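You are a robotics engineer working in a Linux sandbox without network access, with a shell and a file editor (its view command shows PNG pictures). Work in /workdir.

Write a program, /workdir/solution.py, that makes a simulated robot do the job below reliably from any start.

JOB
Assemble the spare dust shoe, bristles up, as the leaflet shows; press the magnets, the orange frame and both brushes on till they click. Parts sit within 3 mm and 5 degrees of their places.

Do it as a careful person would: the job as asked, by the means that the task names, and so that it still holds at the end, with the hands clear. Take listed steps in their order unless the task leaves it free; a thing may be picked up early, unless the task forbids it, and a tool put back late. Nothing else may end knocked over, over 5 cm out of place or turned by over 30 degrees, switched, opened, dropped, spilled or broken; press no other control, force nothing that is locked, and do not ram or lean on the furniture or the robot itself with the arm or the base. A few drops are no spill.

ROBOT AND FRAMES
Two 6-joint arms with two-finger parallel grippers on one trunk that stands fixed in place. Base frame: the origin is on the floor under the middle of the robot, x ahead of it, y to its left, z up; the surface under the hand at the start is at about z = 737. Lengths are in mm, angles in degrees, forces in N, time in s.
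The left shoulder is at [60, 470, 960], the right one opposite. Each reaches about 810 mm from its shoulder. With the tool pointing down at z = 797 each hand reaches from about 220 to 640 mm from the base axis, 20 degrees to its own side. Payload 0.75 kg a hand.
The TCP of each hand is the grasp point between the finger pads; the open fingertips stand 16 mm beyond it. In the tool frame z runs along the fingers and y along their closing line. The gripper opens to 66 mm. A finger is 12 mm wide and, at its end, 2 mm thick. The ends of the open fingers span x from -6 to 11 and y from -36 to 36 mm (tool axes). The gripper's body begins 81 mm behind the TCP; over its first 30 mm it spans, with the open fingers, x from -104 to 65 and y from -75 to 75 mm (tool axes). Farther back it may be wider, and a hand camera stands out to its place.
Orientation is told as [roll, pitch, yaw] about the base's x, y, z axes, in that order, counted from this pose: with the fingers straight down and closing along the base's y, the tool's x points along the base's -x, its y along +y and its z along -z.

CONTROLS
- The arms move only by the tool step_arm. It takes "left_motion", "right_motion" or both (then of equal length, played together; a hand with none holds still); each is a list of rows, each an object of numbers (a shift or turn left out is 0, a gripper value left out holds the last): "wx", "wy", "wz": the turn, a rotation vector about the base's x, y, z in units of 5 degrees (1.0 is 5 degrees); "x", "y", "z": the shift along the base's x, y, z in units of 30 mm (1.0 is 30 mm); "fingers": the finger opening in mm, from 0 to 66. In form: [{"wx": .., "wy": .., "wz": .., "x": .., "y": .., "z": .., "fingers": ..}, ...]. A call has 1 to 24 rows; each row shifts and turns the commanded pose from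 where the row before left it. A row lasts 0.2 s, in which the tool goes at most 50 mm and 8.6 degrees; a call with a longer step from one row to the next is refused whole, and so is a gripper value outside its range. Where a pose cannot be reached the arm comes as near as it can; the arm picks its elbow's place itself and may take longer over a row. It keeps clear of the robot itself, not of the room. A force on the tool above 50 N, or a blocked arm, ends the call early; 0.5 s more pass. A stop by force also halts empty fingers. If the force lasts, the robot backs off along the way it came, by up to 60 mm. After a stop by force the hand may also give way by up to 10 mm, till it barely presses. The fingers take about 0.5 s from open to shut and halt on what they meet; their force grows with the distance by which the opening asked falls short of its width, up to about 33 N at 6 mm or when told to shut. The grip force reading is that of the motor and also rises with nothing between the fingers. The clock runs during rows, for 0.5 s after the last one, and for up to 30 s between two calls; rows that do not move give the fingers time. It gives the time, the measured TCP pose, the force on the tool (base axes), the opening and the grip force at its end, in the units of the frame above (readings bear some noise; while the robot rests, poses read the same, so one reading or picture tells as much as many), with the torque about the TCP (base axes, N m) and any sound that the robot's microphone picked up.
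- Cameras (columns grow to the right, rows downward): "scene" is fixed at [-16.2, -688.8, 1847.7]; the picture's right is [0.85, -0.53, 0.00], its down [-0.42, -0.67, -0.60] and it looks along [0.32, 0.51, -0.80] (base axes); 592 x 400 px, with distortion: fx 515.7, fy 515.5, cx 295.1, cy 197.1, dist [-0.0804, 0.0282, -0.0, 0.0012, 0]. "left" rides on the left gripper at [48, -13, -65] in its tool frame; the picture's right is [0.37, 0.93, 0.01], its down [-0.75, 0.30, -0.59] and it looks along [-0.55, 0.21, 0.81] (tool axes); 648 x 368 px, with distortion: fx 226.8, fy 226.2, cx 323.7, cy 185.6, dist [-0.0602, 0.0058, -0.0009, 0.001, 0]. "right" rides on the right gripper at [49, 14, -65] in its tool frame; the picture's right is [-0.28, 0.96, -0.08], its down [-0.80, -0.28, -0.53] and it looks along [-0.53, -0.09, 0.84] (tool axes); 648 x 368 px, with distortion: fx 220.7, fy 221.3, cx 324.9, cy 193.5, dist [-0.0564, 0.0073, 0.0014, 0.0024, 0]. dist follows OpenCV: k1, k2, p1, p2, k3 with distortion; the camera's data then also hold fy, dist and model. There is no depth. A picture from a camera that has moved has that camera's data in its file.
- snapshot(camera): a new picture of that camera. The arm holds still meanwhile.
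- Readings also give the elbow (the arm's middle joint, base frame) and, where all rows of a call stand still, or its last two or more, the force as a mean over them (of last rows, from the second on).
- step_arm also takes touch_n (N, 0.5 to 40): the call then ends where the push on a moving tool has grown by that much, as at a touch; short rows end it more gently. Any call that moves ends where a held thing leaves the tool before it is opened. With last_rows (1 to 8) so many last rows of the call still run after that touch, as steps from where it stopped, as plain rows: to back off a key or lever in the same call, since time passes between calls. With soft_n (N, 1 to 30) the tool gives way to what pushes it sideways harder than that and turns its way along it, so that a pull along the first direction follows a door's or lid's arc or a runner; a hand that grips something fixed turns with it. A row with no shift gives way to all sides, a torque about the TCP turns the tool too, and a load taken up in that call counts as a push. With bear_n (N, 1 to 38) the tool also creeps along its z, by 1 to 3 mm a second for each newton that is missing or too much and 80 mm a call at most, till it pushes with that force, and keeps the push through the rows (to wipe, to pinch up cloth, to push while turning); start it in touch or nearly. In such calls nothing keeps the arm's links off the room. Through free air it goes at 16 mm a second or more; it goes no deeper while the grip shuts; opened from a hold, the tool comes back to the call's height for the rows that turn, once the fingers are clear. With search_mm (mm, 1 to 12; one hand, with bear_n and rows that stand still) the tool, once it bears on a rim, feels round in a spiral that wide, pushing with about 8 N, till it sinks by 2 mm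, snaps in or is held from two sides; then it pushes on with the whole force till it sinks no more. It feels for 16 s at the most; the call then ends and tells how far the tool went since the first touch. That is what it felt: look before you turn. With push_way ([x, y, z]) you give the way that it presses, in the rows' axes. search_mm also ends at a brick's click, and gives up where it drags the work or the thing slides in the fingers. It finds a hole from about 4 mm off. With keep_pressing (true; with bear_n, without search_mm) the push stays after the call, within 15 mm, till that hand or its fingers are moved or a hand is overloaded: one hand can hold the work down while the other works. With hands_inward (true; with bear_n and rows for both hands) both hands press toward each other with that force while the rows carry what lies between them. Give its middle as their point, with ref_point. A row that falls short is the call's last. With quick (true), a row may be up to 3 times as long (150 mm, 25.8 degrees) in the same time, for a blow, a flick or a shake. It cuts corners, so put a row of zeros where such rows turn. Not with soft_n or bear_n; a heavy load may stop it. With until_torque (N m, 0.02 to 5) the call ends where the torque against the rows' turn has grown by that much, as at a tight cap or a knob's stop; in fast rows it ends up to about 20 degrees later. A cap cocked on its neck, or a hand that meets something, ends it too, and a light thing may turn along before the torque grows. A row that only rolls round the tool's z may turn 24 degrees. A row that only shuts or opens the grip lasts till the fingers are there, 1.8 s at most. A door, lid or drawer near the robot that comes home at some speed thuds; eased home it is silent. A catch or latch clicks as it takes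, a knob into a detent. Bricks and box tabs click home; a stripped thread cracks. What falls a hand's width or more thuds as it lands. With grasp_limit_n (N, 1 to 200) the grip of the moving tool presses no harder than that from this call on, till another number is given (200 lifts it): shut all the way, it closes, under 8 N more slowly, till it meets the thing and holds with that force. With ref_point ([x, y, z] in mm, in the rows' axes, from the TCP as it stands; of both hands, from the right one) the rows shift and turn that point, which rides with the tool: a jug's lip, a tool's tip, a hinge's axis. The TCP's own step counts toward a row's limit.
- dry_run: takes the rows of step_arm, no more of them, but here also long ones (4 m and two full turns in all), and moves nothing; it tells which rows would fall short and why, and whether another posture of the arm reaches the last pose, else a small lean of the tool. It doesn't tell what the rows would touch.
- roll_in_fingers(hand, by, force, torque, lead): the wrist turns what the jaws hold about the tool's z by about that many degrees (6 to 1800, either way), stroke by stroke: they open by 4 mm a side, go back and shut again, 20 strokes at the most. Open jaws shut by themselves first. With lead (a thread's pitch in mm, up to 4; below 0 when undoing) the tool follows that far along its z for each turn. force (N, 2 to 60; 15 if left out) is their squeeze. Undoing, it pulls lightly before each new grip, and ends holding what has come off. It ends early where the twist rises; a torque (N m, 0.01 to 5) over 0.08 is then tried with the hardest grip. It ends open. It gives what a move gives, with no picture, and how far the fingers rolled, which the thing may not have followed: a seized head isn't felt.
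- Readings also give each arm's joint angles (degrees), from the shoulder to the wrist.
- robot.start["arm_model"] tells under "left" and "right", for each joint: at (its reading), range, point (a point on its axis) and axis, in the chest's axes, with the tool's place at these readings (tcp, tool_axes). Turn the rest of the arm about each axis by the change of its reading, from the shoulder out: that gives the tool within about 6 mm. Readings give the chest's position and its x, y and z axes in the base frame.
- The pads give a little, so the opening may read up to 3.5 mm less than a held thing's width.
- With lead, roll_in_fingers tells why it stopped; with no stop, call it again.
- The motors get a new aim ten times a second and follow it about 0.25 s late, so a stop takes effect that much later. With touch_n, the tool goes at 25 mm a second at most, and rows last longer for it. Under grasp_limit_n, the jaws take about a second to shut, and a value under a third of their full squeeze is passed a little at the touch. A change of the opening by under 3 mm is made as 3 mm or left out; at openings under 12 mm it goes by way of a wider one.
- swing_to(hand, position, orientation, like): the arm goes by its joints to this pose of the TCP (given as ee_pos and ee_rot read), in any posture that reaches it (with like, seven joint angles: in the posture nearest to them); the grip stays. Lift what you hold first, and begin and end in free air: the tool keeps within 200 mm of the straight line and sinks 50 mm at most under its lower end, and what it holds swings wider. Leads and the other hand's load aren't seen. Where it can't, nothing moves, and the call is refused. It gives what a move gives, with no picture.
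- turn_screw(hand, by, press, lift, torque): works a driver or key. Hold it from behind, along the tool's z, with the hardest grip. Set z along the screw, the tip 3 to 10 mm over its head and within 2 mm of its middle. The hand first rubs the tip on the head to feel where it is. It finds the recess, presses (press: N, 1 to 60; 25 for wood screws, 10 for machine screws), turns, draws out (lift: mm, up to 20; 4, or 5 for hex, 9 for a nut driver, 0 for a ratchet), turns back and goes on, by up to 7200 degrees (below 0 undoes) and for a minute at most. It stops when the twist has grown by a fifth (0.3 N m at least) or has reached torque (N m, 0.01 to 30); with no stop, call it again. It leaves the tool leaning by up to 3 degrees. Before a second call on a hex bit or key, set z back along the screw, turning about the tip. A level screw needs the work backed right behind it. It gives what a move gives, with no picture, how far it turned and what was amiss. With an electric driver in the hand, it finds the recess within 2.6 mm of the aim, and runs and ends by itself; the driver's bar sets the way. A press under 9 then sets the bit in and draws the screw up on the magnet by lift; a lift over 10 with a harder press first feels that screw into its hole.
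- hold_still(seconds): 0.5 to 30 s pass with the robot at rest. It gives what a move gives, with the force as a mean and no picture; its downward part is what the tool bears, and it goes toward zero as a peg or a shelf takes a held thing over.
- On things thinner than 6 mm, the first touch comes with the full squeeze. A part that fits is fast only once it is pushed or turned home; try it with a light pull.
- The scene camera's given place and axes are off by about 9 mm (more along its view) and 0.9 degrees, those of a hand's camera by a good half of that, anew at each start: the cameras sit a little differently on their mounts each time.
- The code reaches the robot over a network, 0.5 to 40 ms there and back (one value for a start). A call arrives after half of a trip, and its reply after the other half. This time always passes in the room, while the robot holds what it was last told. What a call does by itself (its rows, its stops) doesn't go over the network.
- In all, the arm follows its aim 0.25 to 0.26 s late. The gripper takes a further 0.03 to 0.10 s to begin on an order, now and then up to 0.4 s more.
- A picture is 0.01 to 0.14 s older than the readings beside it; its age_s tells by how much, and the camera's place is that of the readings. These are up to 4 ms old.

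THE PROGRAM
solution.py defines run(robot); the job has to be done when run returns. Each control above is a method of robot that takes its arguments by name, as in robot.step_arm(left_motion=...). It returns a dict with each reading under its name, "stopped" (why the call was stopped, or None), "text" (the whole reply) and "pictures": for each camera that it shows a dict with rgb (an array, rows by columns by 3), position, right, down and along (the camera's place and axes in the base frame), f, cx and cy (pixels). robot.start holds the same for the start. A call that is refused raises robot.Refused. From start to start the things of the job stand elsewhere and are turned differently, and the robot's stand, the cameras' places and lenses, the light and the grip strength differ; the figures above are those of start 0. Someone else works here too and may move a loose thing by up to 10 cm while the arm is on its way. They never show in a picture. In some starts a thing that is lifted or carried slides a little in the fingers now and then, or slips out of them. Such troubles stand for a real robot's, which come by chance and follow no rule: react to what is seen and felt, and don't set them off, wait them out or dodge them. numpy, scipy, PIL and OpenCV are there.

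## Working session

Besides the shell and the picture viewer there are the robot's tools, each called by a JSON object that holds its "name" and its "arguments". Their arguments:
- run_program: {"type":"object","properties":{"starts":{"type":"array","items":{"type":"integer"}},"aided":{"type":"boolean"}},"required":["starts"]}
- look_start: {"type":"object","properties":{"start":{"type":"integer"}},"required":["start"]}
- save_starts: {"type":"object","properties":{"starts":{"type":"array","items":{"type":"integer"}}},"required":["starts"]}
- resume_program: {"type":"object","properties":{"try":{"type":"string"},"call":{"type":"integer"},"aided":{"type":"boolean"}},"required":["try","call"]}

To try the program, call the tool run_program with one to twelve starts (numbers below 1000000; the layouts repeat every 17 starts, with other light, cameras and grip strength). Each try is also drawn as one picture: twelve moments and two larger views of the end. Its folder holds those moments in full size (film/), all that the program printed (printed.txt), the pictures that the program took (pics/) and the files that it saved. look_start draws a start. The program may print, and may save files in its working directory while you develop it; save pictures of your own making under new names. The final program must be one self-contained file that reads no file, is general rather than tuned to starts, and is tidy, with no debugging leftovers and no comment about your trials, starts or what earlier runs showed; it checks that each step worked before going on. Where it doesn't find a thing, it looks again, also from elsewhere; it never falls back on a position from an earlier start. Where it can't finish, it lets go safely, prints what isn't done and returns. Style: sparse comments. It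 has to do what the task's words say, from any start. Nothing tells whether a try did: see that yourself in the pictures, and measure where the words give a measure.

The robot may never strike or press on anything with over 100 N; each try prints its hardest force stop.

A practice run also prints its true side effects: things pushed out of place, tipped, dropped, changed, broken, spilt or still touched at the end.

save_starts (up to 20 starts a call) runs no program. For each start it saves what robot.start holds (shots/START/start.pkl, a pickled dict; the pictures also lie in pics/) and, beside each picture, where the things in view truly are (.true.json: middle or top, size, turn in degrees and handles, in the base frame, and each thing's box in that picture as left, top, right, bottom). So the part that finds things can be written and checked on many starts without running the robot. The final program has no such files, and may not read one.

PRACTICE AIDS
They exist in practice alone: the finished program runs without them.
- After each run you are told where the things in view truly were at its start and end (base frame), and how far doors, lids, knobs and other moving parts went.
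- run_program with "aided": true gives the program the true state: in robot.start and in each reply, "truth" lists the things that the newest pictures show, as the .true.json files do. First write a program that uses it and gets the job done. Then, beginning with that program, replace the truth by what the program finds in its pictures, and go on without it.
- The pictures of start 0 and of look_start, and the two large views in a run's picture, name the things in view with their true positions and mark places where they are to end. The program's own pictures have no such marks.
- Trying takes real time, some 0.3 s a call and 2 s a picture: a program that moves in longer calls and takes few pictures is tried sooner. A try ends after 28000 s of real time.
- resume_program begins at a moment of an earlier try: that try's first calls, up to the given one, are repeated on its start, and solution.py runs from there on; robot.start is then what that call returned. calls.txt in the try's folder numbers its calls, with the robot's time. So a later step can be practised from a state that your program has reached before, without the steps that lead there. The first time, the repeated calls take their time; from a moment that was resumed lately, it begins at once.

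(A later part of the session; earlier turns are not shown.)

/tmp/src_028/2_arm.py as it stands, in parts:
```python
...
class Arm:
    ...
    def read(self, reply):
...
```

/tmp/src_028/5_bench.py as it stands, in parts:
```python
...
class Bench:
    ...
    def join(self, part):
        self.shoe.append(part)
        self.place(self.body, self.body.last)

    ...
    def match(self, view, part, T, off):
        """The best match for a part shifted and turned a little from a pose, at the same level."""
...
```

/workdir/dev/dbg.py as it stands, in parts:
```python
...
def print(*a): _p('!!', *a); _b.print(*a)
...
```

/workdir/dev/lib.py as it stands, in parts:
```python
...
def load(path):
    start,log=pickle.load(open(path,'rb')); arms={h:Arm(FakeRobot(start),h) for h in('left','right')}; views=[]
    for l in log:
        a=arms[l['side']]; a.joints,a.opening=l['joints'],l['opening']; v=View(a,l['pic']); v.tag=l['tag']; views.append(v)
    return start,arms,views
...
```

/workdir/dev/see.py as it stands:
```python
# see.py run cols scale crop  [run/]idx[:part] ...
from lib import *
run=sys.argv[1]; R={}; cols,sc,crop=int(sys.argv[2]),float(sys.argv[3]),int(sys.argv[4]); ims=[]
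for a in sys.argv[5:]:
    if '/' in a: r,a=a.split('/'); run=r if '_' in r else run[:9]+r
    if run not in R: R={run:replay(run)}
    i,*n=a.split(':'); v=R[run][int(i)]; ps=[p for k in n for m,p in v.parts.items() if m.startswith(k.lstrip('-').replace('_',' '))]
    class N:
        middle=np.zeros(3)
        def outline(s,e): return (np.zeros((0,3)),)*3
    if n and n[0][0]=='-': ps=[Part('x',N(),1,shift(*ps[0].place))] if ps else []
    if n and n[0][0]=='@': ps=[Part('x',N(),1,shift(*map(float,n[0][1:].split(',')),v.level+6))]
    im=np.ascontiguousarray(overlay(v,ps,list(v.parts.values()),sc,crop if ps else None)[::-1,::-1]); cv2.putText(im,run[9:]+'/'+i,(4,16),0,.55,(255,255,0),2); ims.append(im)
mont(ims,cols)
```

{"name": "resume_program", "arguments": {"try": "028_start47", "call": 92, "aided": true}}

```text
start 47: the program ran to its end; ended at 219 s after 7 calls; force stops 0; side effects: none; picture: runs/029_start47/film.png
truly, at the start (base frame, mm): dust shoe body middle [539.0, 24.0, 756.0], turned -94.0 degrees; spindle collar middle [364.0, 215.0, 759.0], turned -12.0 degrees; hose grille middle [522.0, -249.0, 759.0], turned 70.0 degrees; magnet plug middle [584.0, -116.0, 754.0], turned 118.0 degrees; magnet plug middle [441.0, -88.0, 754.0], turned 14.0 degrees; brush frame middle [362.0, 73.0, 757.0], turned -3.0 degrees; wide brush middle [507.0, 206.0, 770.0], turned -90.0 degrees; narrow brush middle [471.0, -168.0, 770.0], turned 7.0 degrees; jog wheel middle [348.0, 416.0, 759.0], turned -112.0 degrees; leaflet middle [724.0, -25.0, 881.0], turned -91.0 degrees
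truly, at the end (base frame, mm): dust shoe body middle [529.0, 37.0, 756.0], turned -95.0 degrees; spindle collar middle [364.0, 215.0, 759.0], turned -12.0 degrees; hose grille middle [522.0, -249.0, 759.0], turned 70.0 degrees; magnet plug middle [584.0, -116.0, 754.0], turned 118.0 degrees; magnet plug middle [441.0, -88.0, 754.0], turned 14.0 degrees; brush frame middle [362.0, 73.0, 757.0], turned -3.0 degrees; wide brush middle [507.0, 206.0, 770.0], turned -90.0 degrees; narrow brush middle [471.0, -168.0, 770.0], turned 7.0 degrees; leaflet middle [724.0, -25.0, 881.0], turned -91.0 degrees; selector knob middle [595.0, 411.0, 759.0], turned -43.0 degrees; selector knob middle [528.0, 437.0, 759.0], turned -110.0 degrees; jog wheel middle [348.0, 416.0, 759.0], turned -112.0 degrees; crank handle middle [459.0, 483.0, 758.0], turned -96.0 degrees
['time: 212.8', "left joints allow a turn about the tool's z of: [310.0, -30.0]"]
still [499.2, 50.6, 853.6] [-3.6, 16.2, 101.2] [4.8, -2.7, -4.1] ['time: 213.8']
swing 0 [497.6, 52.0, 846.5] [-3.2, 15.5, 101.2] [0.7, -1.5, 2.8] ['time: 214.5']
swing 0 [497.6, 52.1, 846.1] [-3.2, 15.5, 101.2] [0.6, -1.5, 3.4] ['time: 215.2']
swing 20 [493.9, 55.0, 849.7] [-2.1, 14.2, 101.4] [-3.8, 4.9, -2.4] ['time: 216.0']
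swing 0 [497.3, 52.3, 846.4] [-3.1, 15.4, 101.4] [2.1, -1.5, 2.4] ['time: 216.8']
step [492.1, 56.6, 853.1] [-1.7, 13.6, 101.4] [0.5, -0.7, -4.5] ['time: 217.7']
step [496.7, 53.0, 845.8] [-3.1, 15.4, 101.6] [2.3, -1.0, 3.2] ['time: 218.6']
```

```bash
cd /workdir && sed -n 84,96p runs/028_start47/calls.txt; cat > solution.py <<'E'
import numpy as np
def run(robot):
    def show(tag, r): print(tag, r.get('left_ee_pos'), r.get('left_ee_rot'), r.get('left_joint angles'), [l for l in r['text'].splitlines() if not l.startswith(('left_','right_','chest','left j','right j'))])
    show('start', robot.start)
    show('dry', robot.dry_run(left_motion=[{'z': 0}, {'z': 1}, {'z': 1}]))
    for z in (0, .5, 1, 1, 1):
        show('step', robot.step_arm(left_motion=[{'z': z}, {'z': 0}]))
E
```

```text
84 198.8 s snapshot
85 200.1 s step_arm
86 202.0 s step_arm
87 203.9 s step_arm
88 205.8 s step_arm
89 207.7 s step_arm
90 209.1 s step_arm
91 210.4 s step_arm
92 212.8 s step_arm
93 213.9 s step_arm
94 215.0 s step_arm
95 219.3 s step_arm
96 220.3 s hold_still
```

{"name": "resume_program", "arguments": {"try": "028_start47", "call": 91, "aided": true}}

```text
start 47: the program ran to its end; ended at 215 s after 6 calls; force stops 0; side effects: none; picture: runs/030_start47/film.png
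truly, at the start (base frame, mm): dust shoe body middle [539.0, 24.0, 756.0], turned -94.0 degrees; spindle collar middle [364.0, 215.0, 759.0], turned -12.0 degrees; hose grille middle [522.0, -249.0, 759.0], turned 70.0 degrees; magnet plug middle [584.0, -116.0, 754.0], turned 118.0 degrees; magnet plug middle [441.0, -88.0, 754.0], turned 14.0 degrees; brush frame middle [362.0, 73.0, 757.0], turned -3.0 degrees; wide brush middle [507.0, 206.0, 770.0], turned -90.0 degrees; narrow brush middle [471.0, -168.0, 770.0], turned 7.0 degrees; jog wheel middle [348.0, 416.0, 759.0], turned -112.0 degrees; leaflet middle [724.0, -25.0, 881.0], turned -91.0 degrees
truly, at the end (base frame, mm): dust shoe body middle [522.0, 44.0, 756.0], turned -95.0 degrees; spindle collar middle [364.0, 215.0, 759.0], turned -12.0 degrees; hose grille middle [522.0, -249.0, 759.0], turned 70.0 degrees; magnet plug middle [584.0, -116.0, 754.0], turned 118.0 degrees; magnet plug middle [441.0, -88.0, 754.0], turned 14.0 degrees; brush frame middle [362.0, 73.0, 757.0], turned -3.0 degrees; wide brush middle [507.0, 206.0, 770.0], turned -90.0 degrees; narrow brush middle [471.0, -168.0, 770.0], turned 7.0 degrees; leaflet middle [724.0, -25.0, 881.0], turned -91.0 degrees; selector knob middle [595.0, 411.0, 759.0], turned -43.0 degrees; selector knob middle [528.0, 437.0, 759.0], turned -110.0 degrees; jog wheel middle [348.0, 416.0, 759.0], turned -112.0 degrees; crank handle middle [459.0, 483.0, 758.0], turned -96.0 degrees
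start [500.3, 50.3, 782.9] [-2.4, 14.0, 100.7] [41.5, 56.1, 0.0, 53.6, 7.9, 57.9, 139.0] ['time: 210.4', "left hand out of reach, approached as far as the arm can: row 1 (row 1: the arm can't take that pose from this posture; short by 0.0 mm and 3.0 degrees)"]
dry None None None ['every row is in reach']
step [500.3, 50.3, 782.9] [-2.4, 14.0, 100.7] [41.5, 56.1, 0.0, 53.6, 7.9, 57.9, 139.0] ['time: 211.4']
step [497.2, 52.6, 782.8] [-3.3, 15.4, 101.0] [41.5, 53.9, 0.0, 58.4, 8.3, 53.7, 138.8] ['time: 212.3']
step [491.2, 58.1, 792.7] [-2.0, 13.5, 100.7] [41.5, 52.6, 0.0, 58.5, 7.9, 57.2, 138.8] ['time: 213.2']
step [488.9, 60.5, 818.5] [-1.5, 12.9, 100.8] [41.5, 50.3, 0.0, 57.6, 7.6, 61.0, 139.3] ['time: 214.1']
step [490.7, 58.9, 847.6] [-1.5, 12.9, 100.8] [41.4, 48.7, 0.0, 54.9, 7.3, 65.3, 139.9] ['time: 215.0']
```

```bash
cd /workdir/dev && rm -f /tmp/a.png; python3 see.py 028_start39 3 2 170 49:grille 50:grille 51:grille 52:grille 53:grille 61:@418,435 2>&1 | tail -3; python3 - <<'E'
import pickle
for run,r in (('028_start39',range(48,55)),('026_start5',range(48,57))):
  log=pickle.load(open(f'/workdir/runs/{run}/log.pkl','rb'))[1]
  for i in r:
    print(i,[{k:v for k,v in t.items() if k in('yaw','tilt','center','pos','middle','top')} for t in log[i]['truth'] if t['name'] in('hose grille',)])
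E
```

```text
48 [{'yaw': 64.0, 'tilt': 0}]
49 [{'yaw': 64.0, 'tilt': 0}]
50 [{'yaw': 177.0, 'tilt': 0}]
51 [{'yaw': 177.0, 'tilt': 0}]
52 [{'yaw': -177.0, 'tilt': 30}]
53 [{'yaw': -177.0, 'tilt': 30}]
54 [{'yaw': 179.0, 'tilt': 15}]
48 []
49 []
50 []
51 []
52 [{'yaw': -173.0, 'tilt': 15}]
53 [{'yaw': -173.0, 'tilt': 22}]
54 [{'yaw': -173.0, 'tilt': 23}]
55 [{'yaw': -173.0, 'tilt': 22}]
56 [{'yaw': -173.0, 'tilt': 23}]
```

View /tmp/a.png

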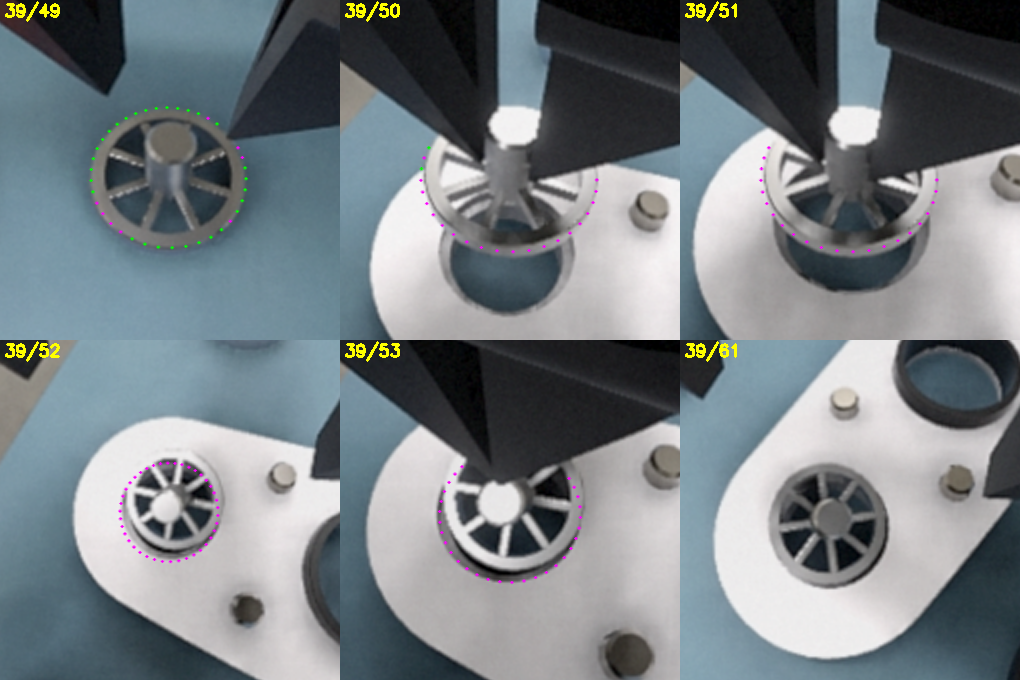

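```bash
cd /workdir/dev && cat > pecks.py <<'E'
import re,glob,sys,collections
S=collections.defaultdict(list)
for a in sys.argv[1:]:
  for f in sorted(glob.glob(f'/workdir/runs/{a}*/out.txt')):
    L=open(f).read().split('\n')
    for i,l in enumerate(L):
        m=re.match(r'INSERT (.*) call',l)
        if not m: continue
        pick=[x for x in L[:i] if x.startswith('PICK')][-1]; j=i+1
        while L[j].startswith('  '): j+=1
        n=sum('peck' in x for x in L[i:j])
        while not L[j].startswith(('CHECK','!!')): j+=1
        S[re.sub('first |second ','',m[1]),int(re.search(r'lean (\d+)',pick)[1])].append((n,'!'*('again' in L[j])))
for k in sorted(S): print(k,' '.join('%d%s×%d'%(*a,c) for a,c in sorted(collections.Counter(S[k]).items())))
E
python3 pecks.py 025 026 027 028
```

```text
('collar', 0) 1×27 2×3
('collar', 24) 1×1
('collar', 36) 1×1
('frame', 0) 0!×1 1×18 1!×1 2×5 3×1 4×1
('frame', 12) 0!×3 1×4
('frame', 24) 2×1
('frame', 36) 0!×1
('grille', 0) 1×22 2×1
('grille', 12) 1×4 2×2 3×1 4!×1 20!×1
('grille', 24) 1×1
('magnet', 0) 1×40 2×8 3×5 4×4 5×3 6×1 7×1 9×2 10!×1 20!×1
('magnet', 12) 1×1
('narrow brush', 0) 1×23 2×4 14×1 20!×1
('narrow brush', 12) 0!×1
('narrow brush', 24) 5!×1
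('wide brush', 0) 1×24 1!×2 2×2 4!×1 9×2
('wide brush', 12) 1×1 3!×1
('wide brush', 24) 1!×1
```

```bash
cd /workdir && ls && ls src dev && wc -l src/* && cat src/1_*.py src/2_*.py
```

```text
dev
pics
runs
shots
solution.py
src
start0
dev:
all_truth.pkl
base0.py
bias.py
blobs.py
brief.sh
build.sh
cal1.py
cal_0.pkl
cal_10.pkl
cal_12.pkl
cal_13.pkl
cal_14.pkl
cal_15.pkl
cal_16.pkl
cal_2.pkl
cal_3.pkl
cal_5.pkl
cal_6.pkl
cal_7.pkl
dbg.py
delta.py
ed.py
endon.py
fitbody.py
fitfing.py
fitframe.py
fitkin.py
geo0.py
held.py
ident.py
kin0.py
lib.py
like.py
mdata.pkl
mdata.py
mont.py
pecks.py
photo.py
plotresp.py
pm.py
resid.py
routes.py
seat.py
see.py
show.py
state.sh
t1.py
t2.py
t3.py
t4.py
t5.py
t6.py
t7.py
t8.py
tiltpick.py
tr.py
where.py
x.py
x_1.py
x_1r.py
x_2r.py
x_3r.py
x_survey.py
y.py
yawerr.py

src:
1_math.py
2_arm.py
3_shapes.py
4_vision.py
5_bench.py
6_hands.py
7_handling.py
8_job.py
   102 src/1_math.py
   200 src/2_arm.py
   324 src/3_shapes.py
   431 src/4_vision.py
   314 src/5_bench.py
   232 src/6_hands.py
   198 src/7_handling.py
   299 src/8_job.py
  2100 total
"""Assembles the spare dust shoe: magnets, collar and grille, frame, brushes.

Lengths are in mm, angles in radians, poses are 4 x 4 matrices.
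"""
import itertools
from contextlib import suppress
from copy import copy
from functools import cached_property

import cv2
import numpy as np
from scipy.ndimage import gaussian_filter1d, maximum_filter1d
from scipy.optimize import least_squares
from scipy.spatial.transform import Rotation

DEG = np.pi / 180
UP = np.array([0.0, 0.0, 1.0])
ORIGIN = np.zeros(3)
RANDOM = np.random.default_rng(0)


class Failed(Exception):
    """A step did not work; it may be tried again."""


# ---------------------------------------------------------------- poses

def rot(vector):
    return cv2.Rodrigues(np.array(vector, float))[0]


def rotvec(matrix):
    return Rotation.from_matrix(matrix).as_rotvec()


def pose(rotation, position):
    T = np.eye(4)
    T[:3, :3], T[:3, 3] = rotation, position
    return T


def shift(x, y, z):
    x, y, z = np.broadcast_arrays(x, y, z)
    T = np.tile(np.eye(4), x.shape + (1, 1))
    T[..., 0, 3], T[..., 1, 3], T[..., 2, 3] = x, y, z
    return T


def turn(axis, angle):
    i, j = {'x': (1, 2), 'y': (2, 0), 'z': (0, 1)}[axis]
    T = np.tile(np.eye(4), np.shape(angle) + (1, 1))
    T[..., i, i] = T[..., j, j] = np.cos(angle)
    T[..., j, i] = np.sin(angle)
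    T[..., i, j] = -T[..., j, i]
    return T


def flat(x, y, z, yaw):
    return shift(x, y, z) @ turn('z', yaw)


def raised(T, height):
    return shift(0, 0, height) @ T


def yaw_of(T):
    return np.arctan2(T[..., 1, 0], T[..., 0, 0])


def tilt_of(T):
    return np.arccos(np.clip(np.abs(T[..., 2, 2]), 0, 1))


def wrap(angle, period=2 * np.pi):
    return (angle + period / 2) % period - period / 2


def apply(T, points):
    points = np.asarray(points, float)
    if points.ndim == 1:
        return T[..., :3, :3] @ points + T[..., :3, 3]
    return points @ np.swapaxes(T[..., :3, :3], -1, -2) + T[..., None, :3, 3]


def twisted(T, twist, point):
    """T shifted and turned (base axes) about a point given in its own frame."""
    R = rot(twist[3:]) @ T[:3, :3]
    return pose(R, apply(T, point) + twist[:3] - R @ point)


def gap(A, B, point=ORIGIN):
    """The twist about a point of their own frame that takes A to B."""
    return np.r_[apply(B, point) - apply(A, point), rotvec(B[:3, :3] @ A[:3, :3].T)]


def norm(v):
    return np.linalg.norm(v, axis=-1)


inv = np.linalg.inv


# ---------------------------------------------------------------- arms

DOWN = turn('y', np.pi)
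TIP = np.array([3.5, 0.0, 16.0])
WIDE_OPEN = 66.0
UPPER_ARM, FOREARM, HAND = np.array([59.55, 0.0, 300.0]), 300.0, 199.74
JOINT_LOW = np.array([-170, -60, 36, -100, 14, -170]) * DEG
JOINT_HIGH = np.array([170, 65, 155, 100, 121, 170]) * DEG
DEAD_BAND = np.array([0.27, 0.80, 0.52, 0.12, 0.14, 0.30]) * DEG
JITTER = np.array([0.08, 0.13, 0.15, 0.10, 0.16, 0.20]) * DEG
SAG = np.array([0.0, -1.3, -0.5, 0.0, 0.1, 0.0]) * DEG
RUN_UP = np.array([0.3, 0.0, 0.4, 0.25, 0.0, 0.7]) * DEG
STIFFNESS = np.array([110.0, 240.0, 230.0, 40.0, 100.0, 25.0]) * 1000


def forward(shoulder, q):
    """Tool pose, joint axes and points on them."""
    R1 = rot([0, 0, q[0]])
    R2 = R1 @ rot([0, q[1], 0])
    R3 = R2 @ rot([0, q[2], 0])
    R4 = R3 @ rot([0, 0, q[3]])
    R6 = R4 @ rot([0, q[4], 0]) @ rot([0, 0, q[5]])
    elbow = shoulder + R2 @ UPPER_ARM
    wrist = elbow + FOREARM * R3[:, 2]
    axes = np.array([UP, R1[:, 1], R1[:, 1], R3[:, 2], R4[:, 1], R6[:, 2]])
    return pose(R6, wrist + HAND * R6[:, 2]), axes, np.array([shoulder, shoulder, elbow, wrist, wrist, wrist])


def backward(shoulder, T):
    """Joint angles for one tool pose or many; out of reach, the elbow comes out straight."""
    wrist = T[..., :3, 3] - HAND * T[..., :3, 2] - shoulder
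    upper, crook = norm(UPPER_ARM), np.arctan2(UPPER_ARM[0], UPPER_ARM[2])
    bend = np.arccos(np.clip((norm(wrist) ** 2 - upper ** 2 - FOREARM ** 2) / (2 * upper * FOREARM), -1, 1))
    waist = np.arctan2(wrist[..., 1], wrist[..., 0])
    lean = (np.arctan2(norm(wrist[..., :2]), wrist[..., 2]) - crook
            - np.arctan2(FOREARM * np.sin(bend), upper + FOREARM * np.cos(bend)))
    M = turn('y', -(lean + bend + crook)) @ turn('z', -waist) @ T
    return np.stack([waist, lean, bend + crook, np.arctan2(M[..., 1, 2], M[..., 0, 2]),
                     np.arccos(np.clip(M[..., 2, 2], -1, 1)), np.arctan2(M[..., 2, 1], -M[..., 2, 0])], -1)


def in_range(q, margin=0.0):
    return ((q > JOINT_LOW + margin) & (q < JOINT_HIGH - margin)).all(-1)


def camera_pose(picture):
    U, _, V = np.linalg.svd(np.array([picture['right'], picture['down'], picture['along']], float).T)
    return pose(U @ V, picture['position'])


class Arm:
    """One arm, steered joint by joint so that sag and friction can be allowed for."""

    def __init__(self, robot, side):
        self.robot, self.side = robot, side
        start = robot.start
        self.told_shoulder = np.round(start['chest position']) + start['arm_model'][side]['point'][1]
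        self.shoulder = self.told_shoulder
        self.signs = np.array([-1, 1, 1, -1, 1, -1] if side == 'left' else [1] * 6)
        self.offsets = np.zeros(6)
        self.clicks = self.pops = 0
        self.load, self.load_width, self.load_view, self.slipped = None, 0.0, None, False
        self.table_tone = 0.0
        self.read(start)
        self.mount = inv(self.pose) @ camera_pose(start['pictures'][side])
        self.start_afresh()
        self.aim = backward(self.shoulder, pose(DOWN[:3, :3], self.pose[:3, 3] + 10 * UP))

    def start_afresh(self):
        """Takes the robot to be aiming at where the arm rests."""
        self.lead = np.c_[SAG, DEAD_BAND]
        self.doubt = np.array([np.diag([0.5 * DEG, 0.15 * band + 0.02 * DEG]) ** 2 for band in DEAD_BAND])
        self.heading = np.zeros(6)
        self.aim = self.aim_for(self.joints, 0)

    def read(self, reply):
        def value(name):
            return np.array(reply[f'{self.side}_{name}'], float)

        q = value('joint angles')[[0, 1, 3, 4, 5, 6]] * self.signs * DEG
        told = pose(Rotation.from_euler('xyz', value('ee_rot') * DEG).as_matrix() @ DOWN[:3, :3], value('ee_pos'))
        T, axes, points = forward(self.told_shoulder, q)
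        weight = 1 / np.repeat([0.12, 0.06 * DEG], 3)
        J = np.c_[np.cross(axes, T[:3, 3] - points), axes].T * weight[:, None]
        self.joints = q + np.linalg.solve(J.T @ J + np.eye(6) / (0.03 * DEG) ** 2, J.T @ (gap(T, told) * weight))
        self.opening = float(value('opening'))
        self.force, self.torque = value('contact_force'), value('ft_torque') * 1000
        self.listen(reply)

    def listen(self, reply):
        self.slipped |= 'left the tool' in reply['text']
        heard = ' '.join(line for line in reply['text'].splitlines() if line.startswith('heard'))
        self.clicks += heard.count('snap') + heard.count('click')
        self.pops += heard.count('pop')

    def pose_at(self, q):
        return forward(self.shoulder, q + self.offsets)[0]

    @property
    def pose(self):
        return self.pose_at(self.joints)

    def solve(self, T):
        return backward(self.shoulder, T) - self.offsets

    def jacobian(self, point):
        T, axes, points = forward(self.shoulder, self.joints + self.offsets)
        return np.c_[np.cross(axes, apply(T, point) - points), axes].T

    def play(self, aims, fingers=None, rest=1):
        """Sends joint aims as rows."""
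        rows, last = [], forward(self.shoulder, self.aim)[0]
        for aim in aims:
            T = forward(self.shoulder, aim)[0]
            step = gap(last, T)
            count = int(max(norm(step[:3]) / 48, norm(step[3:]) / (8.3 * DEG))) + 1
            step = step / count / np.repeat([30, 5 * DEG], 3)
            rows += [dict(zip(('x', 'y', 'z', 'wx', 'wy', 'wz'), map(float, step))) for _ in range(count)]
            last, self.aim = T, aim
        rows += [{'x': 0.0} for _ in range(rest)]
        if fingers is not None:
            rows[0]['fingers'] = float(np.clip(fingers, 0, WIDE_OPEN))
        for first in range(0, len(rows), 24):
            reply = self.robot.step_arm(**{f'{self.side}_motion': rows[first:first + 24]})
            self.read(reply)
            if reply['stopped']:
                self.start_afresh()
                raise Failed(f'the {self.side} hand ' + ('lost its hold' if self.slipped else 'was stopped'))

    def aim_for(self, q, heading):
        """The aim that brings the joints to rest at q when they come from the given side."""
        return q + (self.lead[:, 0] + heading * self.lead[:, 1]) * self.weight_on(q)

    @staticmethod
    def weight_on(q):
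        reach = 306 * np.sin(q[1] + 0.196) + FOREARM * np.sin(q[1] + q[2])
        return np.array([1, 0.2 + 0.8 * reach / 540, 1, 1, 1, 1])

    def follow(self, path, free=True, fingers=None):
        """Runs through joint positions; in free air it learns how far each joint trails its aim."""
        aims, before, last = [], self.joints, self.joints.copy()
        moved, turning = np.zeros(6, bool), before
        for q in path:
            moving = np.abs(q - last) > 0.03 * DEG
            turning = np.where(moving & (np.sign(q - last) != self.heading), last, turning)
            self.heading[moving], last[moving] = np.sign(q - last)[moving], q[moving]
            moved |= moving
            aims.append(np.where(moved, self.aim_for(last, self.heading), self.aim))
        self.play(aims, fingers)
        self.doubt += np.diag([1, 0.01]) * (0.02 * DEG + 0.006 * np.abs(self.joints - before)[:5].max()) ** 2
        error = (self.aim - self.aim_for(self.joints, self.heading)) / self.weight_on(self.joints)
        slid = (self.joints - turning) * self.heading > 0.2 * DEG
        for j in np.nonzero(free & moved & (slid | (error * self.heading > 0)))[0]:
            way = np.array([1, self.heading[j]])
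            gain = self.doubt[j] @ way / (way @ self.doubt[j] @ way + JITTER[j] ** 2)
            self.lead[j] += gain * np.clip(error[j], -DEG, DEG)
            self.doubt[j] -= np.outer(gain, way @ self.doubt[j])

    def line(self, goal, pace=12.0, free=True, fingers=None):
        """Moves the fingertips straight to a pose, pace mm a row."""
        start, twist = self.pose, gap(self.pose, goal, TIP)
        count = int(max(norm(twist[:3]) / pace, norm(twist[3:]) / (0.4 * pace * DEG))) + 1
        path = self.solve(np.array([twisted(start, twist * (k + 1) / count, TIP) for k in range(count)]))
        if not in_range(path, -8 * DEG).all():
            raise Failed(f'the {self.side} arm does not reach')
        lead = self.lead.copy()
        self.follow(path, free, fingers)
        if free and twist[2] < 0 and gap(goal, self.pose, TIP)[2] > 12:
            self.lead = lead
            raise Failed(f'the {self.side} hand met something')

    def approach(self, goal, depth=0.0, away=ORIGIN):
        """Comes down to a pose, every joint sliding in from the same side each time, and goes on by depth."""
        path = self.solve(raised(goal, np.r_[6, 10, 10, 6, 3, np.linspace(0, -depth, 3 if depth else 1)]))
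        run = self.solve(shift(*away) @ raised(goal, 10)) - path[4]
        run = np.where(run < -0.02 * DEG, np.minimum(run, -RUN_UP), np.maximum(run, RUN_UP))
        path[1:4] = path[4] + np.outer([1, 1, 0.45], run)
        self.follow(path, free=False)

    def settle(self, goal, point=TIP, within=0.8, tries=4, away=ORIGIN):
        """Approaches until a point of the tool is in place; returns the twist to add to such a goal."""
        trim = np.zeros(6)
        for attempt in range(tries):
            self.approach(twisted(goal, trim, point), away=away)
            error = gap(self.pose, goal, point)
            trim += np.clip(error, -3, 3) / (1.2 + 0.6 * attempt)
            if norm(error[:2]) < within and abs(error[2]) < 1.1:
                break
        return trim

    def bear(self, force, point=TIP):
        """Pushes straight down with this force from where the tool stands."""
        torque = self.jacobian(point)[2] * -force
        heading = np.clip(torque / 1500, -1, 1)
        aim = self.aim_for(self.joints, heading) + torque / STIFFNESS
        self.heading = np.where(np.abs(heading) > 0.5, np.sign(heading), self.heading)
        self.play([(self.aim + aim) / 2, aim], rest=2)

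    def fingers(self, opening):
        self.play([], opening, rest=3)
```

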